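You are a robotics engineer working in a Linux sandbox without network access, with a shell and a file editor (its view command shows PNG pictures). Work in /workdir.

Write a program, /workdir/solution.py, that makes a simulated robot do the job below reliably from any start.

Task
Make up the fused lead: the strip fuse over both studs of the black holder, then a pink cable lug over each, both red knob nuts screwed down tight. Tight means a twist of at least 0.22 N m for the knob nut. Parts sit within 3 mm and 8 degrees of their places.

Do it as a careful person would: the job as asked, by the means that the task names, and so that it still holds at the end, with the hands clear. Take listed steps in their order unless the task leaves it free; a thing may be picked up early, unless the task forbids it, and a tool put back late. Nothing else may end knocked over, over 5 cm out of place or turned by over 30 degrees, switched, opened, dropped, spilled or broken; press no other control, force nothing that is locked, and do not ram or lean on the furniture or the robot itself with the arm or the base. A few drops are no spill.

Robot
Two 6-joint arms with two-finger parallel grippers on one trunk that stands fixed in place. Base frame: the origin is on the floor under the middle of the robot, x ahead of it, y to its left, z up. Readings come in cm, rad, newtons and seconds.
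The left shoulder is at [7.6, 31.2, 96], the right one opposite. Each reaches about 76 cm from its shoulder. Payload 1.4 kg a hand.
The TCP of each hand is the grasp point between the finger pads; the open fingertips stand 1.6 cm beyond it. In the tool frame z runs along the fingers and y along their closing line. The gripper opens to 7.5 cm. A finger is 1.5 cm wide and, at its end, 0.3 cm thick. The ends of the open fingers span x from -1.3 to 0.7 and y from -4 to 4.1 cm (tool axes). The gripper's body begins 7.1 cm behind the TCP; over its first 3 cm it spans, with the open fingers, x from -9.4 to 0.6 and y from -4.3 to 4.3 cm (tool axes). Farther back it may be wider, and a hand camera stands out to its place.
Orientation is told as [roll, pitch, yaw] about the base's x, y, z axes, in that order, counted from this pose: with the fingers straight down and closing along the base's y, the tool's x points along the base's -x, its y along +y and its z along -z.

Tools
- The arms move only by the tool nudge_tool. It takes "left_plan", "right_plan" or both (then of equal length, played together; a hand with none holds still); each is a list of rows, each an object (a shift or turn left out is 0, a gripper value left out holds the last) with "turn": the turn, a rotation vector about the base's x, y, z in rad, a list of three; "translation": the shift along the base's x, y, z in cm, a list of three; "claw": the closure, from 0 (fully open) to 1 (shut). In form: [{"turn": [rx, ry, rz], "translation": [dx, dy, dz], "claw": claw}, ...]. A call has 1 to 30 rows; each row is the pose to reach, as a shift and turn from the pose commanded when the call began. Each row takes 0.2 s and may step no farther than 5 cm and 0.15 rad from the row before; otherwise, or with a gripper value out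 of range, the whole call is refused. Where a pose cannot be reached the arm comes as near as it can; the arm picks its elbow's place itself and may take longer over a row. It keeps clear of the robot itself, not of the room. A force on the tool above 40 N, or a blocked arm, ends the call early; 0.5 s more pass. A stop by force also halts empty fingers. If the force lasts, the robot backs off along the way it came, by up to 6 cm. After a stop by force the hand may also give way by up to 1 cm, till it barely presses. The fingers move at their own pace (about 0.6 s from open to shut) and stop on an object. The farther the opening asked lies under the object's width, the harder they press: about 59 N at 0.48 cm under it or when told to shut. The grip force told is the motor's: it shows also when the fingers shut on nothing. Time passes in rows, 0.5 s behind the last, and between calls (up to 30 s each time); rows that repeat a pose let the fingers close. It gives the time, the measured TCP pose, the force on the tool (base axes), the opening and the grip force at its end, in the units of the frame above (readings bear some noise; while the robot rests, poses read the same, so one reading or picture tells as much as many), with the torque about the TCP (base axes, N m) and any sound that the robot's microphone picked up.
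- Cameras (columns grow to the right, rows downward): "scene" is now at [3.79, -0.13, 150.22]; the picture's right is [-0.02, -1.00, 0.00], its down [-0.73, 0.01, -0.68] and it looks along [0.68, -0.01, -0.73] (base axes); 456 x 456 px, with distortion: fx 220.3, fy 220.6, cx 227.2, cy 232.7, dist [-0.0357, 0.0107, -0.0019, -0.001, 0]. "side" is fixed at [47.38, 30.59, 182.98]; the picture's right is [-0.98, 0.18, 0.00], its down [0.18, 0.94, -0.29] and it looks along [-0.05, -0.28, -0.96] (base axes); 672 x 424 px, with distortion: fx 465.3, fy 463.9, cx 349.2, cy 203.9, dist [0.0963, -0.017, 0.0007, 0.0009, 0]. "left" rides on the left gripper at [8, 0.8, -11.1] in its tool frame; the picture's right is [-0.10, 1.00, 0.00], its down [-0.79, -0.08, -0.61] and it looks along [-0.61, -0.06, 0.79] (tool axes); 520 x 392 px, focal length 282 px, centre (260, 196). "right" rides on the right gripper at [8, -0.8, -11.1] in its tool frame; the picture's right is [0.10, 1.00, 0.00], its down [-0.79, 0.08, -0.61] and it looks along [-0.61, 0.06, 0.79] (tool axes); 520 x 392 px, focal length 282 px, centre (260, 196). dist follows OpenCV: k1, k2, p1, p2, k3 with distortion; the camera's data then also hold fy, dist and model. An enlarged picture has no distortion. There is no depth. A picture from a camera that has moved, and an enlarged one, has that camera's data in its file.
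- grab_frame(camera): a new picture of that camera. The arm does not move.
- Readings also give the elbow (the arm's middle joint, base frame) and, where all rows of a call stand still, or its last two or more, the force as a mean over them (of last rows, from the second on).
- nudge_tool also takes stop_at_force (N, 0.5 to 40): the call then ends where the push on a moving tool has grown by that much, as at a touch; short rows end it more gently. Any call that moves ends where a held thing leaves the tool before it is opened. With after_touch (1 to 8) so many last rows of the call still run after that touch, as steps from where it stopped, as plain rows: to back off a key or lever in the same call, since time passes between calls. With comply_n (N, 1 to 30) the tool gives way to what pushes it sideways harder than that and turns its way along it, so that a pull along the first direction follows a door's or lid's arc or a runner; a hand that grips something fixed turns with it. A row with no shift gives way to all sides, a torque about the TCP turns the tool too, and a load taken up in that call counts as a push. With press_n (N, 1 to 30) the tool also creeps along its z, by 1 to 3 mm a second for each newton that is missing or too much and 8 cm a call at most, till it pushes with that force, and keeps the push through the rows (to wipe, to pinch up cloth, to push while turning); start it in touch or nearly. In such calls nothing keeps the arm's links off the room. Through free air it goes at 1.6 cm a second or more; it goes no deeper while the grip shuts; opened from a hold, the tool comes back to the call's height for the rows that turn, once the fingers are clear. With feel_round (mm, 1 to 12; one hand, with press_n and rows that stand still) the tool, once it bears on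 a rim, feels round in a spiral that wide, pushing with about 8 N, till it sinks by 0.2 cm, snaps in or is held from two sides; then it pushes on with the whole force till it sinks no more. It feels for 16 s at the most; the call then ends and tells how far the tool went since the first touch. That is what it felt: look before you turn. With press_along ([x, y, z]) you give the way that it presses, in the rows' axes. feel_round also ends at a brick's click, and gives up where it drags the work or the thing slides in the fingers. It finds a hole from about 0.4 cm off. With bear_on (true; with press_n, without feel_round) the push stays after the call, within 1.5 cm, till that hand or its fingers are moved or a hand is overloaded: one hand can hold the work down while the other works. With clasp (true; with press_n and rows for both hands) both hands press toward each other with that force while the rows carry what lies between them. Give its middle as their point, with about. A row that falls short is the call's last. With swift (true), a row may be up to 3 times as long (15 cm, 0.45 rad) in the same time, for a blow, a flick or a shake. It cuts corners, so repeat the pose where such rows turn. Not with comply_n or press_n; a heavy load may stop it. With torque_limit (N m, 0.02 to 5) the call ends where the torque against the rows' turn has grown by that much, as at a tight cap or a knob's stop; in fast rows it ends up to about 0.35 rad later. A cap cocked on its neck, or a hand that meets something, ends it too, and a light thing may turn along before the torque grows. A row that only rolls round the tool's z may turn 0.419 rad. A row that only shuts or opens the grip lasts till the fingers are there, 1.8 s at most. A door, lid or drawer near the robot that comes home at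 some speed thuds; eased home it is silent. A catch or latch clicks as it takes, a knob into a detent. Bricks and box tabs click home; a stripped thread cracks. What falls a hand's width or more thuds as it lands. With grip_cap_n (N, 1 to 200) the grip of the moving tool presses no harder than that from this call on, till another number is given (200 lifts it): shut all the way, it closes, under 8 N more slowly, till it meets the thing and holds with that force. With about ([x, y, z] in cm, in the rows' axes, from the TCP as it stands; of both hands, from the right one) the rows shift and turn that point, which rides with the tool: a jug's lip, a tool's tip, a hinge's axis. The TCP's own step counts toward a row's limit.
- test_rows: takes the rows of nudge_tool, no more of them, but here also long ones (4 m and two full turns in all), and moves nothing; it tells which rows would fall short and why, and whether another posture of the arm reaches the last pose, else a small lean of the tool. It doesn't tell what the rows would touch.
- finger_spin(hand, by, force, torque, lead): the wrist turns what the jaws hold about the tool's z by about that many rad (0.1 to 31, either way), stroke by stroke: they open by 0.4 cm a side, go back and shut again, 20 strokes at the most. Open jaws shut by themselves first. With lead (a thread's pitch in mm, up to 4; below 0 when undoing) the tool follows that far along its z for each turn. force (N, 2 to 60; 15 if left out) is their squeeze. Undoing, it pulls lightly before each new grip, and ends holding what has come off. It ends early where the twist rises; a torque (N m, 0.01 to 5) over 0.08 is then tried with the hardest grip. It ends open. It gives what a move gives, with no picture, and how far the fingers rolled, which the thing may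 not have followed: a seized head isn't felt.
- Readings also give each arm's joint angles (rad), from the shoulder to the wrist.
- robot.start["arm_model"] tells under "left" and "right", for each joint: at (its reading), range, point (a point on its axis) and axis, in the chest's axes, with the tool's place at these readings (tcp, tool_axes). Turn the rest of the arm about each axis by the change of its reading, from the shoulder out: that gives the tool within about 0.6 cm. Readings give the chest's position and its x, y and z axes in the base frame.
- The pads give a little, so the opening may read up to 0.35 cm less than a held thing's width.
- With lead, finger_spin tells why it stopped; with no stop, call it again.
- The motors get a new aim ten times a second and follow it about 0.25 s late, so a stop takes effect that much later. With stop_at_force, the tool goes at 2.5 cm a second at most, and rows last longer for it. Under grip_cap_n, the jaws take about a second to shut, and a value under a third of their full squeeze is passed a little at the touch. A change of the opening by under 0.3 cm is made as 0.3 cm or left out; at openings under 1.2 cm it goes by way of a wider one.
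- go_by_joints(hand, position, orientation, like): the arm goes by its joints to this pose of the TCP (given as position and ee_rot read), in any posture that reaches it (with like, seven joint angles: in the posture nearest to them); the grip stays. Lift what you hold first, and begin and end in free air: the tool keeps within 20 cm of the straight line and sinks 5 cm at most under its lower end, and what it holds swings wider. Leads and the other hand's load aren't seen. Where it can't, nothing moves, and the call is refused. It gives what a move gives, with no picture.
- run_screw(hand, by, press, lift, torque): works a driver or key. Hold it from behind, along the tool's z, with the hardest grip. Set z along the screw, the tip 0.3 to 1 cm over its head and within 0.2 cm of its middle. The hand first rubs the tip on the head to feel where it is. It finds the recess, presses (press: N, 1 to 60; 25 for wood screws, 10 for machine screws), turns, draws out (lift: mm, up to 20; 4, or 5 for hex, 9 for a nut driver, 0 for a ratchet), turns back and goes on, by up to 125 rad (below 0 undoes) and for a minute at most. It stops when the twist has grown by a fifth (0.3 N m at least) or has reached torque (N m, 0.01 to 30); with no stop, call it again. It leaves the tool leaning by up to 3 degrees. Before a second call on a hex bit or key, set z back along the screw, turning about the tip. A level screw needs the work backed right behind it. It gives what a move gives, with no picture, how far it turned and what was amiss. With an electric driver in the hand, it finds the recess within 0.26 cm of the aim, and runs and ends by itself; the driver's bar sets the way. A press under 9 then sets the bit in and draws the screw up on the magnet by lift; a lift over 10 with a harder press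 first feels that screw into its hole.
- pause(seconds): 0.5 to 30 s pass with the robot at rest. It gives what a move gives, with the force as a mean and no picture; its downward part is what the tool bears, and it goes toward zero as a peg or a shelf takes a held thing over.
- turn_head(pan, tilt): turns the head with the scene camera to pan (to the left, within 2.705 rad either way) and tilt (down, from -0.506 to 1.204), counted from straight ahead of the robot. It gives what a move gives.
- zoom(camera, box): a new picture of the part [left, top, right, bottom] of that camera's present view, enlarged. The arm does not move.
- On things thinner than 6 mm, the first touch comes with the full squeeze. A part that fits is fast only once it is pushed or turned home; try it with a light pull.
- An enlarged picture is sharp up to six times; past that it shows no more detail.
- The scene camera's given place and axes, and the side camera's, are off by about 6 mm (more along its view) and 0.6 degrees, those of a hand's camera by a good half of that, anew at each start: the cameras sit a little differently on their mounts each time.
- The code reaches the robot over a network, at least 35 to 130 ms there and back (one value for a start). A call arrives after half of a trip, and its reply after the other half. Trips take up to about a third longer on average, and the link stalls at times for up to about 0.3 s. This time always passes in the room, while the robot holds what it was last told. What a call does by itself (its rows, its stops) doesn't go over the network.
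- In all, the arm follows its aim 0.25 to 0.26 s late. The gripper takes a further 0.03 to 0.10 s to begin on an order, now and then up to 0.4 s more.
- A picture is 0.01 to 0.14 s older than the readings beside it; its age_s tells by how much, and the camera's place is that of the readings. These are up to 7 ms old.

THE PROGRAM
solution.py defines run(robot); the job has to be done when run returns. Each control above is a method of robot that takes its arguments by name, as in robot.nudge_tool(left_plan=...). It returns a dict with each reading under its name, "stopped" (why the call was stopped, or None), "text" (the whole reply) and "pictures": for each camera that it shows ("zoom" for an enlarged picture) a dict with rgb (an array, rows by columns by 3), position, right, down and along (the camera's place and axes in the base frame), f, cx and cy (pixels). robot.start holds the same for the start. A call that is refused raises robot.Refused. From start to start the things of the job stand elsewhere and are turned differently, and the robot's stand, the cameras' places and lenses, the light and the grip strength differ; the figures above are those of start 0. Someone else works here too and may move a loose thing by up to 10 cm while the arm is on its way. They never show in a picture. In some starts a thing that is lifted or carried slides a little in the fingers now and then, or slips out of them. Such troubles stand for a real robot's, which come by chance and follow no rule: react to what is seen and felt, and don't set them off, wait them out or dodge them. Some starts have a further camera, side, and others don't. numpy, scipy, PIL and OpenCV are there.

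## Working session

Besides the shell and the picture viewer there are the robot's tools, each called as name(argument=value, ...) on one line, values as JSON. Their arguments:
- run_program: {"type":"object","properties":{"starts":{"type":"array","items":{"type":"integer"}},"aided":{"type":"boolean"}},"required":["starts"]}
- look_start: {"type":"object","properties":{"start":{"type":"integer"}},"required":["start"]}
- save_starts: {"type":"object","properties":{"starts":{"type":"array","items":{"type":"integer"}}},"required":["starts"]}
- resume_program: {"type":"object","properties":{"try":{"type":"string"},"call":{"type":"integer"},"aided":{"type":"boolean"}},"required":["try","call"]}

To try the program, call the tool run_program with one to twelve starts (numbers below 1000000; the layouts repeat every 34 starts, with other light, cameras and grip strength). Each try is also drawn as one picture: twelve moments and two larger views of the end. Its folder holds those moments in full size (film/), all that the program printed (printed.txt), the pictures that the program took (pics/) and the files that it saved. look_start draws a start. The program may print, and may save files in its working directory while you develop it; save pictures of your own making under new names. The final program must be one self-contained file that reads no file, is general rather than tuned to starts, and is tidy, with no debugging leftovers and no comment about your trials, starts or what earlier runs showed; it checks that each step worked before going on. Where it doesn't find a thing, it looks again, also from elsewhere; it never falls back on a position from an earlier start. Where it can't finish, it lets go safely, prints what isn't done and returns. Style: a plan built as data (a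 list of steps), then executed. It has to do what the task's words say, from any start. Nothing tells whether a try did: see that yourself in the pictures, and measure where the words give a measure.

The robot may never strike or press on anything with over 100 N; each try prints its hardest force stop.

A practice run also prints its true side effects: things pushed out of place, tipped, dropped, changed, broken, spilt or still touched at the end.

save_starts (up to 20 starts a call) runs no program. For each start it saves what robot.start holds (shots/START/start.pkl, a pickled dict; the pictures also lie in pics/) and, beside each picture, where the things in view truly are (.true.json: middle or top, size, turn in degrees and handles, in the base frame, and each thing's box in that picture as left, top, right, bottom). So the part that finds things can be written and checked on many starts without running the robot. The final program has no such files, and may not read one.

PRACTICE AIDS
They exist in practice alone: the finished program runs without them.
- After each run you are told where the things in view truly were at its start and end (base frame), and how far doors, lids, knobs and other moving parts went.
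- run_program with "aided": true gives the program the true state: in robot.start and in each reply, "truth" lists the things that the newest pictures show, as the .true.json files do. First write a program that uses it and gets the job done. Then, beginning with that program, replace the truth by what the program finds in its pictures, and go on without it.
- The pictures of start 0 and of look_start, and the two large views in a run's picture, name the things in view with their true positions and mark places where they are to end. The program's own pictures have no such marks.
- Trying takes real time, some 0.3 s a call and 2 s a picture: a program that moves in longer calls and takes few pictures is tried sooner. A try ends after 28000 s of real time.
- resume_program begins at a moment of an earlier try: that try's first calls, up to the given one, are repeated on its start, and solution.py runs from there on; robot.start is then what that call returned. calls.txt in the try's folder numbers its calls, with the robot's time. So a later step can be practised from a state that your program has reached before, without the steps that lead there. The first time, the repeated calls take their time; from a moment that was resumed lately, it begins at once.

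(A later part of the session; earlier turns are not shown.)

```bash
cd /workdir && cat src/32_finding* src/34_ground* src/36_kinds*
```

```text
# ---------------------------------------------------------------- finding things by their colours

class Patch:
    """The part of a picture round a point, where poses are judged by the colours they would cover."""

    SCALE, SLACK = 10, 10    # pixels for each cm, and how many of them a guess may be off

    def __init__(self, view, point, radius):
        self.view, self.middle = view, view.project(point)
        self.half, self.step = int(radius * self.SCALE) + self.SLACK, view.scale(point) / self.SCALE
        span = np.arange(-self.half, self.half + 1) * self.step
        pixels = np.stack(np.meshgrid(span, span), -1) + self.middle
        hidden = self.blank()
        for shape, T in view.cover:
            view.paint(shape, T, hidden, self.place)
        self.open = ((hidden == 0) & view.inside(pixels, 0)).astype(np.float32)
        self.tints = {cue: sample(tint, pixels) * self.open for cue, tint in view.tints.items()}

    def blank(self):
        return np.zeros((2 * self.half + 1,) * 2, np.uint8)

    def place(self, pixels):
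        return (pixels - self.middle) / self.step + self.half

    def slide(self, kind, T):
        """The pose shifted on its level to where its colours fit best, and their gain there."""
        painted = self.view.paint(kind.shape, T, self.blank(), self.place)
        inner = painted[self.SLACK:-self.SLACK, self.SLACK:-self.SLACK]
        gain = sum(cv2.matchTemplate(2 * self.tints[cue] - self.open, (inner == 1 + cue).astype(np.float32), cv2.TM_CCORR)
                   for cue in (kind.cue, WARM))
        _, best, _, at = cv2.minMaxLoc(gain)
        core = apply(T, kind.core)
        moved = self.view.on_level(self.view.project(core) + (np.array(at) - self.SLACK) * self.step, core[2])
        return best, shift(moved - core) @ T

    def overlap(self, kind, T):
        """From 0 to 1: how well the colours round a pose are those of the thing and end where it ends."""
        painted = self.view.paint(kind.shape, T, self.blank(), self.place)
        near = cv2.dilate(painted, cv2.getStructuringElement(cv2.MORPH_ELLIPSE, (13, 13))) > 0
        both, either = 0.0, 0.5 * self.SCALE ** 2
        for cue, spill in ((kind.cue, 1.0), (WARM, 0.4)):
            inside = painted == 1 + cue
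            both += self.tints[cue][inside].sum()
            either += self.open[inside].sum() + spill * self.tints[cue][near & (painted == 0)].sum()
        return float(both / either)


@dataclass
class Part:
    kind: "Kind"
    pose: np.ndarray
    trust: float = 1.0
    cable: np.ndarray = field(default_factory=lambda: np.zeros((0, 3)))

    @property
    def core(self):
        return apply(self.pose, self.kind.core)

    @property
    def points(self):
        return np.concatenate([apply(self.pose, self.kind.shape.corners), self.cable])


def spots(kind, view, scale):
    """The pixels at which the colour of a kind of part is thickest."""
    thick = cv2.GaussianBlur(view.tints[kind.cue], (0, 0), 0.5 * scale)
    width = 2 * int(1.6 * scale) + 1
    peaks = (thick == cv2.dilate(thick, np.ones((width, width), np.uint8))) & (thick > kind.thickness)
    return list(cv2.connectedComponentsWithStats(peaks.astype(np.uint8))[3][1:])


def best_fit(kind, patch, starts, play, reach=0.25):
    """The part that fits best from these starts, each of which comes with a bonus."""
    parts = []
    for bonus, T in starts:
        fit = fit_shape(kind.shape, T, [patch.view], reach, play)
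        parts.append(Part(kind, fit.pose, bonus + 0.7 * patch.overlap(kind, fit.pose) + 0.5 * fit.match))
    return max(parts, key=lambda part: part.trust)


def identify(kind, view, pixel, ground, guesses=(), finalists=4):
    """The part that best explains the picture at a pixel, lying on the ground or like one of the guesses."""
    lying = []
    for R in kind.postures:
        rise = (R @ kind.core)[2] - (kind.shape.corners @ R[2]).min()
        lying.append(pose(R, ground.meet(view, pixel, rise) - R @ kind.core))
    patch, starts = Patch(view, apply(lying[0], kind.core), kind.radius + 0.7), []
    for T in guesses:
        core = apply(T, kind.core)
        if norm(view.project(core) - pixel) < 2.5 * view.scale(core):
            starts.append((0.03, patch.slide(kind, shift(view.on_level(pixel, core[2]) - core) @ T)[1]))
    wanted = len(starts) + finalists
    for _, T in sorted((patch.slide(kind, T) for T in lying), key=lambda found: -found[0]):
        if len(starts) < wanted and all(kind.differ(T, other) for _, other in starts):
            starts.append((0.02 * (tilt_of(T) < 0.1), T))
    return best_fit(kind, patch, starts, (0.5, 0.5, 0.25, 0.12, 0.12, 0.2))


def find_holder(view, guess, doubt):
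    """Fits the holder to a picture in which it may lie so many cm from the guess."""
    count, scale = round(doubt / 0.6), view.scale(guess[:3, 3])
    starts = []
    for steps in itertools.product(range(-count, count + 1), repeat=2):
        T = shift(view.camera[:3, :2] @ steps * 0.6) @ guess
        _, _, pixels, normals, lengths, cues = contour(HOLDER, T, view)
        if len(pixels) > 10:
            starts.append((find_edges(view, pixels, normals, cues, 0.3 * scale)[1] @ lengths / lengths.sum(), T))
    starts = [T for _, T in sorted(starts, key=lambda start: -start[0])[:4]]
    play = np.array([1, 1, 1, 0.06, 0.06, 0.06]) * np.clip(doubt, 0.5, 1)
    fits = [fit_shape(HOLDER, T, [view], min(doubt, 0.5), play, guess) for T in starts]
    return max(fits, key=lambda fit: fit.match, default=Fit(guess, 0.0, 0.0))


class Grid:
    """Square cells over the bench; rows go along x and columns along y."""

    CELL, CORNER, SIZE = 0.25, np.array([0.0, -70.0]), np.array([360, 560])

    @classmethod
    def index(cls, points):
        cells = np.rint((np.asarray(points)[..., :2] - cls.CORNER) / cls.CELL).astype(int)
        return cells[..., 0].clip(0, cls.SIZE[0] - 1), cells[..., 1].clip(0, cls.SIZE[1] - 1)

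    @classmethod
    def centres(cls, z):
        cells = np.moveaxis(np.indices(cls.SIZE), 0, -1) * cls.CELL + cls.CORNER
        return np.concatenate([cells, np.full((*cls.SIZE, 1), z)], -1)


def from_above(views, cue, z):
    """One colour of the pictures, laid on the grid at a height."""
    total, count = 0.0, 1e-6
    for view in views:
        pixels = view.project(Grid.centres(z))
        total, count = total + sample(view.tints[cue], pixels) * view.inside(pixels), count + view.inside(pixels)
    return (total / count).astype(np.float32)


def holder_guesses(views):
    """Poses at which a wooden frame lies round a black body, the likeliest first."""
    warm, dark = from_above(views, WARM, PALLET_TOP + FRAME[2]), from_above(views, DARK, PALLET_TOP + 2)
    cells = np.moveaxis(np.mgrid[-44:45, -44:45], 0, -1) * Grid.CELL
    found = []
    for yaw in np.arange(-90, 90, 5) * DEG:
        x, y = np.moveaxis(np.abs(cells @ rot(yaw * Z)[:2, :2]), -1, 0)
        body, frame, rim = ((x < 2.2) & (y < 7.3), (x < FRAME[0]) & (y < FRAME[1]), (x < 4.6) & (y < 9.8))
        share = lambda area: (area / area.sum()).astype(np.float32)
        gain = (cv2.filter2D(warm, -1, share(frame & ~body) - share(rim & ~frame))
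                + cv2.filter2D(dark, -1, share(body) - share(rim & ~frame)))
        _, best, _, (column, row) = cv2.minMaxLoc(gain)
        found.append((best, pose(rot(yaw * Z), (*(Grid.CORNER + Grid.CELL * np.array([row, column])), PALLET_TOP))))
    return [T for _, T in sorted(found, key=lambda guess: -guess[0])[:2]]


def trace_cable(lug, dark, ground):
    """Follows the dark line that leaves a lug's sleeve; a point for each cm, draped over the ground."""
    ridge = cv2.GaussianBlur(dark, (0, 0), 1.2) - 0.8 * cv2.GaussianBlur(dark, (0, 0), 5)
    start, bends = apply(lug, (SLEEVE_SPAN[1], 0, SLEEVE_Z)), np.array([0, 0.06, -0.06, 0.2, -0.2, 0.45, -0.45])
    paths, ways, gains = start[None, None, :2], np.array([heading(lug[:3, 0])]), np.zeros(1)
    for _ in range(int(CABLE_LENGTH)):
        ways = (ways[:, None] + bends).ravel()
        paths = np.repeat(paths, len(bends), 0)
        ends = paths[:, -1] + np.c_[np.cos(ways), np.sin(ways)]
        gains = (gains[:, None] - 0.15 * np.abs(bends) - 1.2 * bends ** 2).ravel() + ridge[Grid.index(ends)]
        kept = np.argsort(-gains)[:300]
        paths, ways, gains = np.concatenate([paths, ends[:, None]], 1)[kept], ways[kept], gains[kept]
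    under = np.r_[start[2], ground.height(paths[0, 1:]) + CABLE_RADIUS]
    steps = np.arange(len(under))
    return np.c_[paths[0], (under - 0.3 * np.abs(steps[:, None] - steps)).max(1)]


# ---------------------------------------------------------------- heights of the workplace

BENCH_TOP, PALLET_TOP = 78.0, 79.4
PALLET = (-18.0, 7.0, -30.0, 30.0)       # the sides of the pallet, in the holder's frame
FUSE_REST = (0.9, 3.1, -21.3, -16.7)
WORK_AREA = (-30.0, 14.0, -50.0, 50.0)   # the tools of the bench lie behind it
ROBOT_PLATE = Shape().block(prism(rectangle(-20, 16.2, -45, 45), 83.5, 85.3))


class Ground:
    """The height of the highest thing over each cell of the grid."""

    def __init__(self, z=None):
        self.z = np.full(Grid.SIZE, BENCH_TOP, np.float32) if z is None else z.copy()

    def add(self, points):
        cells = np.stack(Grid.index(points)[::-1], -1).astype(np.int32)
        inside = cv2.fillConvexPoly(np.zeros(Grid.SIZE, np.uint8), cv2.convexHull(cells), 1) > 0
        self.z[inside] = np.maximum(self.z[inside], points[:, 2].max())

    def add_shape(self, shape, T):
        for block in shape.blocks:
            self.add(apply(T, block.points))

    def with_parts(self, parts):
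        ground = Ground(self.z)
        section = at_height(circle(CABLE_RADIUS + 0.2, n=8), CABLE_RADIUS)
        for part in parts:
            ground.add_shape(part.kind.shape, part.pose)
            for a, b in zip(part.cable, part.cable[1:]):
                ground.add(np.r_[a + section, b + section])
        return ground

    def widened(self, margin):
        width = 2 * round(margin / Grid.CELL) + 1
        return Ground(cv2.dilate(self.z, cv2.getStructuringElement(cv2.MORPH_ELLIPSE, (width, width))))

    def height(self, points):
        return self.z[Grid.index(points)]

    def meet(self, view, pixel, rise):
        """The point at a pixel that lies so far above its support."""
        for level in PALLET_TOP + np.array([2.15, FRAME[2], 0]):
            point = view.on_level(pixel, level + rise)
            if self.height(point) > level - 0.05:
                return point
        return view.on_level(pixel, BENCH_TOP + rise)


def fixture(holder):
    """The pallet and what is fixed on it."""
    ground = Ground()
    ground.add(apply(holder, at_height(rectangle(*PALLET), 0)))
    ground.add(apply(holder, at_height(rectangle(*FUSE_REST), FRAME[2])))
    ground.add_shape(HOLDER, holder)
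    return ground


def within(points, holder, sides):
    x, y, _ = np.moveaxis(apply(inv(holder), points), -1, 0)
    return (sides[0] < x) & (x < sides[1]) & (sides[2] < y) & (y < sides[3])


# ---------------------------------------------------------------- the kinds of part, and how each is gripped

def turns(axis, degrees):
    return [rot(a * DEG * axis) for a in degrees]


def products(outer, inner):
    return [A @ B for A in outer for B in inner]


def grips(point, closing, approach, pitches, depth, shrink=0.0):
    """Tool poses, pitched about the closing line, whose fingertips reach so deep past a point."""
    found = []
    for R, pitch in zip(turns(closing, pitches), pitches):
        way = R @ approach
        past = depth - shrink * abs(math.sin(pitch * DEG))
        found.append(pose(np.c_[np.cross(closing, way), closing, way], point + (past - FINGER_TIP) * way))
    return found


@dataclass(eq=False)
class Kind:
    name: str
    count: int
    shape: Shape
    cue: int
    thickness: float    # how much of its colour makes a spot worth a closer look
    core: np.ndarray    # the middle of the coloured body
    radius: float       # how far the part reaches from there
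    order: int          # its symmetry about z
    postures: list      # how it may lie
    falls: list         # how it may be let go, and how it then comes to lie
    widths: tuple       # the least and the most that the jaws read on it
    grips: list         # tool poses in its frame, each with the cost of fitting the part from it

    def __post_init__(self):
        self.spins = np.array([pose(R) for R in turns(Z, np.arange(self.order) * 360 / self.order)])
        self.tools = np.array([tool for tools, _ in self.grips for tool in tools])
        self.fit_costs = np.array([cost for tools, cost in self.grips for _ in tools])
        self.body = next(block.points for block in self.shape.blocks if block.cue == self.cue)
        self.opening = self.widths[1] + 1.0

    def differ(self, A, B):
        """Whether two poses are more than small variants of each other."""
        spin = abs(wrap(heading((A[:3, :3].T @ B[:3, :3])[:, 0]), 2 * math.pi / self.order))
        return angle_between(A[:3, 2], B[:3, 2]) > 0.4 or spin > 0.25


def falls(axis, pairs):
    return [turns(axis, pair) for pair in pairs]


NEVER = math.inf
PITCHES = range(-40, 31, 10)
FUSE_CORE, LUG_CORE, NUT_CORE = np.array([(0, 0, 0.6), (3.1, 0, SLEEVE_Z), (0, 0, 1.78)])

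FUSES = Kind(
    "fuse", 1, FUSE, LIGHT, 0.55, FUSE_CORE, 4.4, 2,
    postures=products(turns(Z, range(0, 360, 12)), turns(Y, (0, 90, 180))),
    falls=falls(Y, [(0, 0), (40, 0), (90, 90), (130, 90)]), widths=(1.0, 3.0),
    grips=[(grips(FUSE_CORE, Y, -Z, PITCHES, 0.25, 0.5), 0.0), (grips(FUSE_CORE, X, -Z, PITCHES, 0.4, 0.4), 0.6),
           (grips(FUSE_CORE, X, Z, PITCHES, 0.3, 0.4), NEVER)]
    + [(grips(FUSE_CORE - 0.07 * Z, side * Z, X, PITCHES, 0.4, 0.4), NEVER) for side in (1, -1)])

LUGS = Kind(
    "lug", 2, LUG, PINK, 0.3, LUG_CORE, 4.2, 1,
    postures=products(turns(Z, range(0, 360, 12)), turns(X, (0, 35, -35, 70, -70, 110, -110, 140, -140, 180))),
    falls=falls(X, [(0, 0), (25, 0), (-25, 0), (65, 65), (-65, -65), (100, 100), (-100, -100)]), widths=(0.95, 1.45),
    grips=[(grips(LUG_CORE, side * R[:, 1], -R[:, 2], PITCHES, 0.42, 0.3), cost)
           for R in turns(X, range(0, 360, 12)) for side, cost in ((1, 0.0), (-1, 8.0))])

NUTS = Kind(
    "nut", 2, NUT, RED, 0.3, NUT_CORE, 2.0, 6,
    postures=products(turns(Z, (0, 20, 40)), turns(X, (0, 180)))
    + products(turns(Z, range(0, 360, 15)), turns(X, (63, 90))),
    falls=falls(X, [(0, 0), (12, 0), (90, 90), (102, 90)]), widths=(2.2, 3.0),
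    grips=[(grips(NUT_CORE, R[:, 1], -Z, [pitch], 0.45), cost if abs(pitch) < 40 else NEVER)
           for R, cost in zip(turns(Z, (0, 30)), (0.0, 0.5)) for pitch in range(-180, 180, 9)])

KINDS = (FUSES, LUGS, NUTS)
```

```bash
cd /workdir && cat src/40_arm* src/50_planning*
```

```text
# ---------------------------------------------------------------- the arms

DOWN = np.diag([-1.0, 1.0, -1.0])        # the tool's axes at roll = pitch = yaw = 0
BASES = {"left": np.array([6.0, 30.0, 96.0]), "right": np.array([6.0, -30.0, 96.0])}
SHOULDER, UPPER_ARM, FOREARM, WRIST = 2.0, 26.4, math.hypot(24.5, 6.0), 7.4
ELBOW_BEND = math.atan2(6.0, 24.5)
TCP_FROM_WRIST = np.array([4.4, 0.0, 16.63])
JOINT_LOW = np.array([-2.58, -1.536, ELBOW_BEND + 0.15, -1.536, -1.536, -2.059])
JOINT_HIGH = np.array([2.58, 2.059, 3.054, 1.536, 1.536, 2.059])
FRICTION = np.array([0.0065, 0.025, 0.015, 0.015, 0.012, 0.012])    # how far each joint trails its command
FULL_GAP = 7.5
CARRY_LEVEL = 92.0


def forward(hand, q):
    """The tool pose at these joint angles: base, shoulder, elbow and the wrist's pitch, lean and roll."""
    base, shoulder, elbow, pitch, lean, roll = q
    links = np.array([shoulder, shoulder + elbow - ELBOW_BEND, shoulder + elbow + pitch])
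    lengths = np.array([UPPER_ARM, FOREARM, WRIST])
    wrist = rot(base * Z) @ (SHOULDER + lengths @ np.sin(links), 0, lengths @ np.cos(links))
    R = rot(base * Z) @ rot((links[2] - math.pi) * Y) @ rot(lean * X) @ rot(roll * Z) @ DOWN
    return pose(R, BASES[hand] + wrist + R @ TCP_FROM_WRIST)


def joints(hand, T):
    """The joint angles for one tool pose or many; beyond its reach the arm comes out stretched."""
    R = T[..., :3, :3]
    wrist = T[..., :3, 3] - R @ TCP_FROM_WRIST - BASES[hand]
    base = np.arctan2(wrist[..., 1], wrist[..., 0])
    c, s, M = np.cos(base)[..., None], np.sin(base)[..., None], R @ DOWN
    out, across = c * M[..., 0, :] + s * M[..., 1, :], c * M[..., 1, :] - s * M[..., 0, :]
    slope = np.arctan2(out[..., 2], M[..., 2, 2])
    r = np.hypot(wrist[..., 0], wrist[..., 1]) - SHOULDER + WRIST * np.sin(slope)
    z = wrist[..., 2] + WRIST * np.cos(slope)
    fold = np.clip((r * r + z * z - UPPER_ARM ** 2 - FOREARM ** 2) / (2 * UPPER_ARM * FOREARM), -1, 1)
    bend = np.arccos(fold)
    shoulder = np.arctan2(r, z) - np.arctan2(FOREARM * np.sin(bend), UPPER_ARM + FOREARM * fold)
    elbow = bend + ELBOW_BEND
    return np.stack([base, shoulder, elbow, slope + math.pi - shoulder - elbow,
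                     np.arcsin(np.clip(-across[..., 2], -1, 1)), np.arctan2(across[..., 0], across[..., 1])], -1)


def room(q):
    """How far the joints are from their nearest limit."""
    return np.minimum(q - JOINT_LOW, JOINT_HIGH - q).min(-1)


def claw_for(gap):
    return float(np.clip(1 - gap / FULL_GAP, 0, 1))


def camera_pose(picture):
    u, _, vt = np.linalg.svd(np.c_[picture["right"], picture["down"], picture["along"]])
    return pose(u @ vt, picture["position"])


class Trouble(Exception):
    """A step did not go as it should."""


class Link:
    """The robot, and the latest readings of its arms."""

    def __init__(self, robot):
        self.robot, self.latest = robot, robot.start

    def call(self, control, **arguments):
        try:
            reply = getattr(self.robot, control)(**arguments)
        except self.robot.Refused as refusal:
            raise Trouble(f"{control} was refused: {refusal}") from refusal
        if "left_position" in reply:
            self.latest = reply
        return reply


class Arm:
    """One arm. Goals are true poses; readings and commands differ from them by slant and offset."""

    def __init__(self, link, hand):
        self.link, self.hand = link, hand
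        self.slant, self.offset = np.zeros(3), np.zeros(3)
        self.aim = self.reading
        self.picture = link.robot.start["pictures"][hand]
        self.mount = inv(self.reading) @ camera_pose(self.picture)
        self.lag = np.zeros(6)
        self.failures = []    # tool poses at which something went wrong
        self.side = 1 if hand == "left" else -1

    def sensor(self, name):
        return np.array(self.link.latest[f"{self.hand}_{name}"], float)

    @property
    def reading(self):
        return pose(Rotation.from_euler("xyz", self.sensor("ee_rot")).as_matrix() @ DOWN, self.sensor("position"))

    @property
    def gap(self):
        return float(self.sensor("finger_gap"))

    @property
    def tool(self):
        reading = self.reading
        return pose(rot(self.slant) @ reading[:3, :3], reading[:3, 3] + self.offset)

    @property
    def aimed(self):
        return pose(rot(self.slant) @ self.aim[:3, :3], self.aim[:3, 3] + self.offset)

    @property
    def holds(self):
        return self.gap > 0.4 and self.sensor("gripper_force") > 5

    def misgivings(self, tools):
        """A cost for poses that are like one that failed."""
        return sum(1.5 * (np.linalg.norm(tools[:, :3, 3] - T[:3, 3], axis=1) < 2.5)
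                   * (np.sum(tools[:, :3, :3] * T[:3, :3], (1, 2)) > 2.9) for T in self.failures)

    def joints_for(self, goal):
        read = goal.copy()
        read[..., :3, :3] = rot(-self.slant) @ goal[..., :3, :3]
        read[..., :3, 3] -= self.offset
        return joints(self.hand, read)

    def correct(self, tool):
        """Takes this for the true pose of the tool at the present reading."""
        self.slant = rotvec(tool[:3, :3] @ self.reading[:3, :3].T)
        self.offset = tool[:3, 3] - self.reading[:3, 3]

    def play(self, path, gap=None, **options):
        """Commands one set of joint angles after the other, a row each."""
        aims = [forward(self.hand, np.clip(q, JOINT_LOW + 0.01, JOINT_HIGH - 0.01)) for q in path]
        for first in range(0, len(aims), 30):
            batch = aims[first:first + 30]
            rows = [{"translation": (T[:3, 3] - self.aim[:3, 3]).tolist(),
                     "turn": rotvec(T[:3, :3] @ self.aim[:3, :3].T).tolist(),
                     **({} if gap is None else {"claw": claw_for(gap)})} for T in batch]
            reply = self.link.call("nudge_tool", **{f"{self.hand}_plan": rows}, **options)
            self.aim = batch[-1]
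            short = [key for key in reply if "out of reach" in key]
            if reply["stopped"] or short:
                self.aim = self.reading
                raise Trouble(f"the {self.hand} arm was stopped: {reply['stopped'] or short[0]}")

    def between(self, first, last, step, angle):
        """Joint angles from first to last, so that the tool steps no farther than step and angle."""
        for count in itertools.count(max(1, int(np.abs(last - first).max() / (2 * angle)))):
            path = np.linspace(first, last, count + 1)
            poses = [forward(self.hand, q) for q in path]
            if np.all(np.array([gap_between(*pair) for pair in zip(poses, poses[1:])]) < (step, angle)):
                return list(path[1:])

    def through(self, stations, step=3.5, angle=0.13, wait=0, rest=1, **options):
        """Passes through sets of joint angles, standing still for some rows before and after."""
        path = [joints(self.hand, self.aim)] * (1 + wait)
        for q in stations:
            path += self.between(path[-1], q, step, angle)
        self.play(path[1:] + path[-1:] * rest, **options)

    def raised(self, T, level):
        """Joint angles for a pose lifted to a level, and drawn in as far as the arm needs."""
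        T = shift(max(0.0, level - T[2, 3]) * Z) @ T
        inward = unit((BASES[self.hand] - T[:3, 3]) * (1, 1, 0))
        options = self.joints_for(np.array([shift(d * inward) @ T for d in np.arange(0, 12, 0.5)]))
        return np.clip(options[np.argmax(options[:, 2] > JOINT_LOW[2] + 0.08)], JOINT_LOW + 0.02, JOINT_HIGH - 0.02)

    def travel(self, goal, level=CARRY_LEVEL, **options):
        """Goes up to a level, across, and down to a pose."""
        distance, angle = gap_between(self.aimed, goal)
        stations = []
        if distance > 4 or angle > 0.3:
            for q in np.linspace(self.raised(self.aimed, level), self.raised(goal, level), 7):
                T = forward(self.hand, q)
                stations.append(self.raised(pose(rot(self.slant) @ T[:3, :3], T[:3, 3] + self.offset), level))
        self.through(stations + [self.raised(goal, 0)], **options)

    def park(self, resync=False):
        """Stands the hand aside, out of the scene camera's way; a resync also makes the commanded pose known."""
        rpy, place = [0.0, 0.0, self.side * 1.25], [15.0, self.side * 57.0, 102.0]
        parked = pose(rot(rpy) @ DOWN, place)
        if gap_between(self.aim, parked)[0] > 1:
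            self.travel(pose(rot(self.slant) @ parked[:3, :3], parked[:3, 3] + self.offset), 96)
        if resync:
            self.link.call("go_by_joints", hand=self.hand, position=place, orientation=rpy)
            self.aim, self.lag = parked, np.zeros(6)

    def slide(self, motion, step=0.5, **options):
        """Applies a motion, given in true coordinates, to the commanded pose along a straight way."""
        start = self.aimed
        end = motion @ start
        count = 1 + int(gap_between(start, end)[0] / 2)
        self.through([self.raised(blend(start, end, (i + 1) / count), 0) for i in range(count)], step, **options)

    def orbit(self, tool, centre, first, last, gap=None, rest=1, **options):
        """Takes a tool pose round a vertical axis from one angle to another; the jaws move before that."""
        angles = np.linspace(first, last, 2 + int(abs(last - first) / 0.12))
        path = self.joints_for(np.array([turn(a * Z, centre) @ tool for a in angles]))
        path += FRICTION * np.clip(np.gradient(path, axis=0) / 0.004, -1, 1)
        self.through(list(path), angle=0.145, rest=rest, wait=0 if gap is None else 2, gap=gap, **options)

    def settle(self, goal, way=-Z, tolerance=0.08, tries=3):
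        """Arrives at a pose along a way, every joint from a known side, so that friction repeats."""
        wanted = self.joints_for(goal)
        run_up = self.joints_for(shift(-1.8 * way) @ goal) - wanted
        sides = np.where(np.abs(run_up) > FRICTION, -np.sign(run_up), -1)
        run_up = -sides * np.maximum(np.abs(run_up), 2.5 * FRICTION)
        for _ in range(tries):
            command = wanted + sides * FRICTION + self.lag
            self.through([command + run_up], rest=2)
            self.play(list(np.linspace(command + run_up, command, 7)[1:]) + [command] * 2)
            self.lag = self.lag + 0.8 * np.clip(wanted - joints(self.hand, self.reading), -0.03, 0.03)
            miss = self.tool[:3, 3] - goal[:3, 3]
            if norm(miss - 0.7 * way * (miss @ way)) < tolerance:
                break

    def set_gap(self, gap, rows=5, **options):
        self.play([joints(self.hand, self.aim)] * rows, gap, **options)

    def look(self, point=None, radius=None):
        """A picture of the hand's camera, enlarged round a point if one is given."""
        camera = self.tool @ self.mount
        if point is None:
            view = View(self.link.call("grab_frame", camera=self.hand)["pictures"][self.hand], camera)
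        else:
            box = box_round(View(self.picture, camera), point, radius)
            view = View(self.link.call("zoom", camera=self.hand, box=box)["pictures"]["zoom"], camera)
        view.cover.append((fingers_shape(self.gap), self.tool))
        return view


class Head:
    """The scene camera."""

    def __init__(self, link):
        self.link, self.whole = link, None

    def aim(self, tilt):
        self.link.call("turn_head", pan=0.0, tilt=tilt)
        picture = self.link.call("grab_frame", camera="scene")["pictures"]["scene"]
        self.whole = View(picture, camera_pose(picture))

    def look(self, point, radius):
        box = box_round(self.whole, np.asarray(point, float), radius)
        picture = self.link.call("zoom", camera="scene", box=box)["pictures"]["zoom"]
        view = View(picture, camera_pose(picture))
        view.cover.append((ROBOT_PLATE, np.eye(4)))
        return view


def box_round(view, point, radius):
    """The part of a picture, in the picture's proportions, that shows a ball round a point."""
    half = view.size / view.size.min() * radius * view.scale(point)
    half = np.clip(half, view.size / 12, view.size / 2)
    middle = np.clip(view.project(point), half, view.size - half)
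    return [int(round(v)) for v in (*(middle - half), *(middle + half))]


# ---------------------------------------------------------------- choosing grips

def hand_points(closed, opened):
    """Points on the fingers' ends, and on the rest of the hand, in the tool frame."""
    def outline(gap, sections, count):
        rings = np.array([finger_rings(side, gap)[i] for side in (-1, 1) for i in sections])
        return np.linspace(rings[:, [0, 3]], rings[:, [1, 2]], count).reshape(-1, 3)

    def lattice(*spans):
        return np.array(list(itertools.product(*(np.linspace(*span) for span in spans))))

    ends = np.concatenate([outline(closed, [0], 2), outline(opened, [0], 2), outline(opened, [1, 2], 3)])
    rest = np.concatenate([outline(opened, [3, 4], 4), lattice((-9.4, 0.6, 5), (-5.5, 5.5, 5), (-7.1, -7.1, 1)),
                           lattice((-9.4, 0.6, 2), (-5.5, 5.5, 2), (-18, -11, 2)),
                           lattice((6.5, 9.5, 2), (-2.2, 2.2, 3), (-12.6, -9.6, 2))])
    return ends, rest


def spread(tools, points):
    return points @ tools[..., :3, :3].swapaxes(-1, -2) + tools[..., None, :3, 3]


class Obstacles:
    """What a hand must keep off, and what it had better keep off."""

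    MARGIN = 0.6    # over the ground, for all of the hand but the fingers' ends

    def __init__(self, fixed, loose):
        self.fixed, self.loose = fixed, fixed.with_parts(loose)
        self.layers = [(fixed.widened(0.25), fixed.widened(1.25)), (self.loose.widened(0.25), self.loose.widened(1.25)),
                       (self.loose.widened(0.75), self.loose.widened(2.5))]

    def overlaps(self, tools, hand):
        """How deep each tool pose is in fixed things, in loose things, and in their surroundings."""
        ends, rest = (spread(tools, points) for points in hand)
        at_ends, at_rest = Grid.index(ends), Grid.index(rest)
        return [np.maximum((fine.z[at_ends] - ends[..., 2]).max(-1),
                           (coarse.z[at_rest] + self.MARGIN - rest[..., 2]).max(-1)).clip(0)
                for fine, coarse in self.layers]


def tool_costs(arms, tools, obstacles, hand, allowance=0.3):
    """The cost of each tool pose for each arm, and how far the pose has to be raised."""
    flat = tools.reshape(-1, 4, 4)
    costs, raises = np.full((len(arms), len(flat)), NEVER), np.zeros(len(flat))
    steep = np.flatnonzero(flat[:, 2, 2] < -math.cos(56 * DEG))
    for chosen in np.array_split(steep, 1 + len(steep) // 4000):
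        some = flat[chosen]
        fixed, loose, close = obstacles.overlaps(some, hand)
        cost = (1.2 * np.arccos(-some[:, 2, 2].clip(-1, 1)) ** 2 + 3 * some[:, 2, 1] ** 2 + 1.5 * fixed
                + (loose > fixed + 0.1) * (4 + loose) + 0.5 * (close > loose + 0.2))
        cost[fixed > allowance], raises[chosen] = NEVER, fixed
        for row, arm in zip(costs, arms):
            spare = np.minimum(room(arm.joints_for(some)), room(arm.joints_for(shift(3.5 * Z) @ some)))
            row[chosen] = cost + arm.misgivings(some) + np.where(spare > 0.05, 0.04 / spare.clip(0.05), NEVER)
    return costs.reshape(len(arms), *tools.shape[:-2]), raises.reshape(tools.shape[:-2])


def grip_costs(arms, kind, poses, obstacles, allowance=0.3):
    """Costs by arm, pose of the part, its spin and the grip."""
    tools = np.array(poses)[:, None, None] @ (kind.spins[:, None] @ kind.tools)
    return tool_costs(arms, tools, obstacles, hand_points(kind.widths[1] - 0.4, kind.opening), allowance)


@dataclass
class Move:
    """One pick and one putting down."""
    part: Part
    arm: "Arm"
    grip: np.ndarray    # the tool's pose in the part's frame
    goal: np.ndarray    # the part's pose when it is let go
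    fits: bool          # whether that is its place on the holder
    cost: float         # of this move and those that have to follow


def resting_places(kind, obstacles, holder):
    """Free places on the front of the pallet: pairs of the pose when let go and the pose at rest."""
    clear = obstacles.loose.widened(1.5)
    outline = at_height(circle(1.5, n=8), 0) if kind is NUTS else np.r_[kind.shape.corners[::8], [kind.core]]
    if kind is LUGS:
        outline = np.r_[outline, np.arange(5, 22)[:, None] * X]
    places = []
    for R in turns(Z, range(0, 360, 30)):
        free = []
        for x, y in itertools.product((-8, -11, -14), range(-24, 25, 4)):
            at = apply(holder, (x, y, 0))
            points = at + (outline - kind.core) @ R.T
            if (clear.height(points).max() < PALLET_TOP + 0.1 and within(points, holder, (-19, -5.5, -36, 36)).all()
                    and obstacles.layers[2][1].height(at) < PALLET_TOP + 0.1):
                free.append((abs(at[0] - 36) + 0.3 * abs(abs(at[1]) - 12), at))
        kept = []
        for _, at in sorted(free, key=lambda place: place[0]):
            if len(kept) < 4 and all(norm(at - other) > 7 for other in kept):
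                kept.append(at)
        for at, pair in itertools.product(kept, kind.falls):
            places.append([pose(R @ P, at - (R @ P @ kind.core) * (1, 1, 0) - (kind.shape.corners @ P[2]).min() * Z)
                           for P in pair])
    return places


def plan_move(part, seats, arms, obstacles, at_seat, holder, may_fit=True):
    """The first move of the cheapest way to get a part onto one of its seats, by way of resting places if need be.

    seats are pairs of a pose and its cost; at_seat are the obstacles that will stand round them.
    """
    kind, regrip = part.kind, 2.0
    body = apply(part.pose, kind.body)
    lying = shift(np.clip((obstacles.fixed.height(body) - body[:, 2]).max(), 0, 1.4) * Z) @ part.pose
    now = np.minimum(grip_costs(arms, kind, [lying], obstacles)[0], 12 + grip_costs(arms, kind, [lying], obstacles, 1.5)[0])[:, 0]
    fitting = grip_costs(arms, kind, [shift(0.2 * Z) @ seat for seat, _ in seats], at_seat)[0]
    if kind is NUTS:    # the hand goes on to give it a sixth of a turn
        fitting = (fitting + np.roll(fitting, 1, 2)) / 2
    fitting = 2 * fitting + kind.fit_costs + np.array([cost for _, cost in seats])[:, None, None]
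    goals, ends, raises = [seat for seat, _ in seats], fitting, np.zeros(fitting.shape[1:])
    if not may_fit or (now.min(1) + fitting.min((1, 2))).min() > regrip + 0.5:
        places = resting_places(kind, obstacles, holder)
        if places:
            let_go, at_rest = zip(*places)
            putting, lifts = grip_costs(arms, kind, let_go, obstacles, 0.9)
            putting += np.array([0.6 * (A[2, 2] != B[2, 2]) + 0.3 * tilt_of(A) for A, B in places])[:, None, None]
            taking, onward = grip_costs(arms, kind, at_rest, obstacles)[0].min(2), fitting.min((1, 2))
            for _ in range(3):
                worth = (taking + onward[:, None]).min((0, 2)).clip(None, 40) + regrip
                onward = np.minimum(onward, (putting.min(2) + worth[:, None]).min(1))
            goals, raises = goals + list(let_go), np.concatenate([raises, lifts])
            ends = np.concatenate([fitting if may_fit else fitting + NEVER, putting + worth[:, None, None]], 1)
        elif not may_fit:
            return None
    total = now.min(1) + ends.min((1, 2))
    a, k = np.unravel_index(total.argmin(), total.shape)
    if total[a, k] == NEVER:
        return None
    spin = kind.spins[now[a, :, k].argmin()]
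    g, s = np.unravel_index(ends[a, :, :, k].argmin(), ends.shape[1:3])
    goal = shift(raises[g, s, k] * Z) @ goals[g] @ kind.spins[s] @ inv(spin)
    return Move(part, arms[a], spin @ kind.tools[k], goal, bool(g < len(seats)), float(total[a, k]))
```

```bash
cd /workdir && cat src/60_scene* src/70_handling*
```

```text
# ---------------------------------------------------------------- what is where

TRUSTED = 0.68      # of a part that is found without a hint
RECOGNISED = 0.5    # of a part that is found where it was expected
LUG_LEVEL = PAD_TOP + FUSE_TAB
SEAT_LEVELS = {FUSES: PAD_TOP, LUGS: LUG_LEVEL, NUTS: STUD_TOP - 0.3}
TIGHT_LEVEL = 2.8    # of the underside of a nut that is down


class Scene:
    """The holder, the parts that sit on it, and the loose ones."""

    def __init__(self, robot):
        self.link = Link(robot)
        self.head = Head(self.link)
        self.arms = [Arm(self.link, hand) for hand in ("left", "right")]
        self.holder = self.ground = None
        self.seated = {}    # (kind, side) -> Part; side is 1 for the left stud, -1 for the right, 0 for both
        self.loose = []

    def seat(self, kind, side, yaw=0.0):
        outward = side * math.pi / 2 if kind is LUGS else 0.0
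        return self.holder @ pose(rot((outward + yaw) * Z), (0, side * STUD_Y, SEAT_LEVELS[kind]))

    def off_seat(self, part, side):
        """How far a part's holes are from their studs, and how high it is over its seat."""
        seat = self.seat(part.kind, side)
        holes = apply(part.pose, [STUD_Y * Y, -STUD_Y * Y] if part.kind is FUSES else [np.zeros(3)])
        studs = apply(self.holder, [STUD_Y * Y, -STUD_Y * Y] if part.kind is FUSES else [side * STUD_Y * Y])
        apart = np.linalg.norm(holes[:, None, :2] - studs[:, :2], axis=2)
        return float(apart.min(1).max()), float(holes[:, 2].max() - seat[2, 3])

    def obstacles(self, loose=(), without=None):
        fixed = self.ground.with_parts([part for part in self.seated.values() if part is not without])
        for start, top in ((WORK_AREA[1] + 0.5, 3.6), (WORK_AREA[1] + 9, 12.0)):
            fixed.add(apply(self.holder, at_height(rectangle(start, 60, -70, 70), top)))
        fixed.add_shape(ROBOT_PLATE, shift(np.mean([arm.offset for arm in self.arms], 0)))
        return Obstacles(fixed, loose)

    def overview(self):
        for arm in self.arms:
            arm.park()
        return [self.head.look((38, y, PALLET_TOP), 29) for y in (25, -27)]

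    def locate_holder(self):
        for tilt in (1.05, 0.8, 1.2):
            self.head.aim(tilt)
            for guess in holder_guesses(self.overview()):
                fit = fit_shape(HOLDER, guess, [self.head.look(guess[:3, 3], 11)], 0.6, (1, 1, 0.01, 0.001, 0.001, 0.1))
                if fit.match > 0.33:
                    self.holder = pose(rot(heading(fit.pose[:3, 0]) * Z), (*fit.pose[:2, 3], PALLET_TOP))
                    self.ground = fixture(self.holder)
                    return
        raise Trouble("the holder is not to be seen")

    def calibrate(self, arm):
        """Finds how the hand's camera sits by its picture of the fingers, then the hand's pose by the holder."""
        def vantage(point, pitch, reach):
            out = (point - BASES[arm.hand]) * (1, 1, 0)
            place = point - unit(out) * max(0.0, norm(out) - reach)
            return pose(rot(heading(out) * Z) @ rot(pitch * Y) @ DOWN, place)

        tries = []
        for place in ((-11, 12 * arm.side, 10), (-12, 22 * arm.side, 10), (-13, 0, 10)):
            arm.travel(vantage(apply(self.holder, place), 0.0, 46), gap=5, rest=4)
            view = arm.look(apply(arm.tool, Z), 3.5)
            view.cover = []
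            fit = fit_shape(fingers_shape(arm.gap), arm.tool, [view], 0.6, (0.3, 0.3, 0.3, 0.005, 0.005, 0.005))
            tries.append((fit.match, inv(fit.pose) @ view.camera))
            if fit.match > 0.45:
                break
        arm.mount = max(tries, key=lambda found: found[0])[1]
        for pitch, height in ((-0.3, 11), (-0.15, 14)):
            arm.travel(vantage(apply(self.holder, (0, 0, height)), pitch, 49), gap=FULL_GAP, rest=4)
            fit = find_holder(arm.look(), self.holder, 3.6)
            if fit.match > 0.3:
                return arm.correct(self.holder @ inv(fit.pose) @ arm.tool)
        raise Trouble(f"the {arm.hand} camera does not show the holder")

    def register(self, arm, carried=None, doubt=0.3):
        """Corrects the hand's pose by a picture of the holder, and returns that picture."""
        view = arm.look(apply(self.holder, (0, 0, 2)), 8)
        fingers = view.cover
        view.cover = fingers + [(part.kind.shape, part.pose) for part in self.seated.values()]
        view.cover += [(carried[0].shape, arm.tool @ carried[1])] if carried else []
        fit = find_holder(view, self.holder, doubt)
        if fit.match < 0.25:
            raise Trouble(f"the {arm.hand} camera does not show the holder")
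        correction = self.holder @ inv(fit.pose)
        arm.correct(correction @ arm.tool)
        view.camera = correction @ view.camera
        view.cover = [(shape, arm.tool) for shape, _ in fingers]
        return view

    def close_up(self, kind, look, point, guesses=(), doubt=2.0):
        """The part of this kind that is nearest to a point, by an enlarged picture."""
        view = look(point, kind.radius + doubt)
        found = spots(kind, view, view.scale(point))
        if found:
            pixel = min(found, key=lambda spot: norm(spot - view.project(point)))
            return identify(kind, view, pixel, self.ground, guesses)

    def collect(self, kind, views, look, scale):
        """The parts of a kind that these pictures show, each checked in a close-up."""
        guesses = [part.pose for part in self.seated.values() if part.kind is kind]
        rough = [identify(kind, view, pixel, self.ground, guesses, 2)
                 for view in views for pixel in spots(kind, view, scale)
                 if within(view.on_level(pixel, PALLET_TOP + 1), self.holder, WORK_AREA)]
        parts = []
        for guess in sorted(rough, key=lambda part: -part.trust):
            if guess.trust > RECOGNISED and len(parts) < kind.count and is_new(guess, parts):
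                part = self.close_up(kind, look, guess.core, guesses)
                if part and part.trust > TRUSTED and is_new(part, parts):
                    parts.append(part)
        return parts

    def search(self, kind, known):
        """Looks with the hands' cameras for parts that the scene camera does not show."""
        for (x, y), arm in itertools.product(((25, 4), (25, 22), (38, 10), (36, 38)), self.arms):
            place = np.array([x, y * arm.side, 97.0])
            arm.travel(pose(rot(heading(place - BASES[arm.hand]) * Z) @ rot(0.3 * Y) @ DOWN, place), gap=FULL_GAP, rest=3)
            view = arm.look()
            found = self.collect(kind, [view], arm.look, view.f / 30)
            known = known + [part for part in found if is_new(part, known, 2.5)]
            arm.park()
            if len(known) >= kind.count:
                break
        return known

    def survey(self):
        """Finds all parts afresh; one that has left its seat counts as loose again."""
        views = self.overview()
        dark, self.loose = from_above(views, DARK, PALLET_TOP + CABLE_RADIUS), []
        for kind in KINDS:
            seated = {key: part for key, part in self.seated.items() if part.kind is kind}
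            if kind is FUSES and seated and len(self.seated) > 1:
                continue
            parts = self.collect(kind, views, self.head.look, 7)
            if len(parts) + sum(not any(same_place(old, part) for part in parts) for old in seated.values()) < kind.count:
                parts = self.search(kind, parts)
            loose = [part for part in parts if not any(same_place(old, part) for old in seated.values())]
            for key, old in seated.items():
                if len(loose) + len(seated) > kind.count and not any(same_place(old, part) for part in parts):
                    del self.seated[key]
            self.loose += loose
        for part in self.loose + list(self.seated.values()):
            if part.kind is LUGS:
                part.cable = trace_cable(part.pose, dark, self.ground)

    def check_seat(self, arm, kind, side):
        """Looks at a seat with a hand's camera, and notes the part if it is there."""
        known = self.seated.pop((kind, side), None)
        guesses = [self.seat(kind, side)] + ([known.pose] if known else [])
        view = self.register(arm, (kind, inv(arm.tool) @ guesses[-1]))
        view.cover += [(part.kind.shape, part.pose) for part in self.seated.values() if KINDS.index(part.kind) > KINDS.index(kind)]
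        if kind is NUTS:
            guesses = [shift(-drop * Z) @ self.seat(kind, side, yaw * DEG) for drop in (0, 0.6) for yaw in (0, 20, 40)]
        if kind is LUGS:
            guesses += [self.seat(kind, side, yaw * DEG) @ turn(0.12 * Y, 4 * X) for yaw in (-12, 0, 12)]
        patch = Patch(view, apply(guesses[0], kind.core), kind.radius + 0.7)
        part = best_fit(kind, patch, [(0, T) for T in guesses], (0.2, 0.2, 0.4, 0.08, 0.08, 0.2))
        aside, above = self.off_seat(part, side)
        if part.trust < RECOGNISED or aside > 0.35 or above > (0.9 if kind is LUGS else 0.4) or tilt_of(part.pose) > 0.35:
            raise Trouble(f"the {kind.name} is not on its seat")
        self.seated[kind, side] = part
        return part


def is_new(part, parts, distance=1.2):
    return all(norm((part.core - other.core)[:2]) > distance for other in parts)


def same_place(old, new):
    return norm((old.pose - new.pose)[:2, 3]) < 1.3


# ---------------------------------------------------------------- picking and placing

def steepest_way(tool):
    """The way down that keeps what lies between the jaws between them."""
    return unit(tool[2, 1] * tool[:3, 1] - Z)


class Load:
    """A part in a hand."""

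    def __init__(self, arm, kind, grip):
        self.arm, self.kind, self.grip = arm, kind, grip
        self.held, self.taken_at = inv(grip), arm.tool

    @property
    def pose(self):
        return self.arm.tool @ self.held

    def tool_for(self, goal):
        """The tool pose that puts the part at a goal; a nut's turn about its axis does not matter."""
        spin = heading((self.grip @ self.held)[:, 0]) if self.kind is NUTS else 0.0
        return goal @ pose(rot(spin * Z)) @ inv(self.held)

    def check_grip(self):
        if not self.kind.widths[0] - 0.15 < self.arm.gap < self.kind.widths[1] + 0.15:
            raise Trouble(f"the {self.arm.hand} hand does not hold the {self.kind.name}")

    def measure(self, view=None):
        """Finds where the part is between the fingers; it may have slid or swivelled."""
        self.check_grip()
        kind, core = self.kind, apply(self.pose, self.kind.core)
        view = view or self.arm.look(core, kind.radius + 0.7)
        patch, play = Patch(view, core, kind.radius + 1.2), (0.15, 0.15, 0.15, 0.05, 0.05, 0.05)
        part = best_fit(kind, patch, [(0, self.pose)], play, 0.2)
        if part.trust < TRUSTED + 0.1:
            swivelled = [turn(a * DEG * self.arm.tool[:3, 1], core) @ self.pose for a in (0, 10, -10, 22, -22, 40, -40)]
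            starts = [(0.03, part.pose)] + [(0, patch.slide(kind, T)[1]) for T in swivelled]
            part = best_fit(kind, patch, starts, 2 * np.array(play))
        if part.trust < RECOGNISED - 0.1:
            raise Trouble(f"the {kind.name} is not to be seen between the fingers")
        self.held = inv(self.arm.tool) @ part.pose
        return part

    def release(self):
        way = steepest_way(self.arm.tool)
        self.arm.slide(shift(0.5 * Z))
        self.arm.set_gap(self.arm.gap + 1.0, 2)
        self.arm.slide(shift(-4.5 * way), 1.0)

    def lay_down(self, tool):
        way = steepest_way(tool)
        self.arm.travel(shift(-3 * way) @ tool, step=3.0)
        self.arm.settle(shift(-0.1 * Z) @ tool, way, tries=1)
        self.release()


def approach(scene, move):
    """Brings the open hand over the part and looks; returns whether the part lies as the move assumes."""
    arm, part, kind = move.arm, move.part, move.part.kind
    tool = part.pose @ move.grip
    arm.travel(shift(-4 * steepest_way(tool)) @ tool, gap=5.5, rest=3)
    others = [other for other in scene.loose + list(scene.seated.values()) if other.kind is kind and other is not part]
    seen = scene.close_up(kind, arm.look, part.core, [part.pose], 3.5)
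    if not seen or seen.trust < RECOGNISED or not is_new(seen, others):
        raise Trouble(f"the {kind.name} is no longer where it was")
    seen.pose = min((seen.pose @ spin for spin in kind.spins), key=lambda T: gap_between(T, part.pose)[1])
    distance, angle = gap_between(seen.pose, part.pose)
    part.pose = seen.pose
    return distance < 2.5 and angle < 0.25


def pick(move):
    arm, part, kind = move.arm, move.part, move.part.kind
    way = steepest_way(part.pose @ move.grip)
    arm.settle(shift(-1.8 * way) @ part.pose @ move.grip, way, tries=2)
    patch = Patch(arm.look(part.core, kind.radius + 1), part.core, kind.radius + 1)
    seen = best_fit(kind, patch, [(0, part.pose), (0, patch.slide(kind, part.pose)[1])], (0.3, 0.3, 0.3, 0.04, 0.04, 0.1))
    if seen.trust < RECOGNISED:
        raise Trouble(f"the {kind.name} is no longer where it was")
    arm.set_gap(kind.opening, 1)
    arm.settle(seen.pose @ move.grip, way, 0.12)
    arm.set_gap(0, 3, grip_cap_n=200)
    return Load(arm, kind, move.grip)


def line_up(scene, load, goal, side, lift):
    """Holds a part just over the studs and corrects till its holes are in line with them."""
    arm = load.arm
    for round_, spare in enumerate((1.0, 0, 0, 0, 0, 0)):
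        arm.settle(load.tool_for(shift((lift + spare) * Z) @ goal))
        part = load.measure(scene.register(arm, (load.kind, load.held), 0.3 if round_ else 1.2))
        if round_ and scene.off_seat(part, side)[0] < 0.05 + 0.02 * round_:
            break


def put_on(scene, load, goal, side):
    """Lowers a part over its studs, looks whether it went down, and lets go."""
    arm, kind = load.arm, load.kind
    lift = STUD_TOP + 0.6 - SEAT_LEVELS[kind]
    arm.travel(load.tool_for(shift((lift + 3) * Z) @ goal), step=3.0)
    for _ in range(3):
        line_up(scene, load, goal, side, lift)
        height = load.pose[2, 3] - goal[2, 3]
        arm.slide(shift(-(height + (0.5 if kind is NUTS else 0.8)) * Z), 0.25, rest=3)
        aside, above = scene.off_seat(load.measure(scene.register(arm, (kind, load.held))), side)
        if aside < 0.25 and above < 0.4:
            break
        arm.slide(shift((lift + 2.5) * Z))
    else:
        raise Trouble(f"the {kind.name} does not go over the stud")
    if kind is NUTS:
        arm.orbit(shift(-0.2 * Z) @ load.tool_for(goal), goal[:3, 3], 0, -STROKE, rest=2)
    load.release()


def carry_out(scene, move, side):
    """Picks the part and takes it to the goal; if that fails with the part in hand, it is laid back."""
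    arm = move.arm
    load = pick(move)
    try:
        load.check_grip()
        arm.slide(shift(-2 * steepest_way(arm.tool) + 3 * Z), 0.8, rest=2)
        load.measure()
        if move.fits:
            put_on(scene, load, move.goal, side)
        else:
            load.lay_down(load.tool_for(move.goal))
    except Trouble:
        arm.failures.append(move.goal @ move.grip)
        if arm.holds:
            arm.slide(shift(3 * Z))
            load.lay_down(load.taken_at)
        raise
    if move.fits:
        arm.set_gap(5.5, 2)
        scene.check_seat(arm, move.part.kind, side)
```

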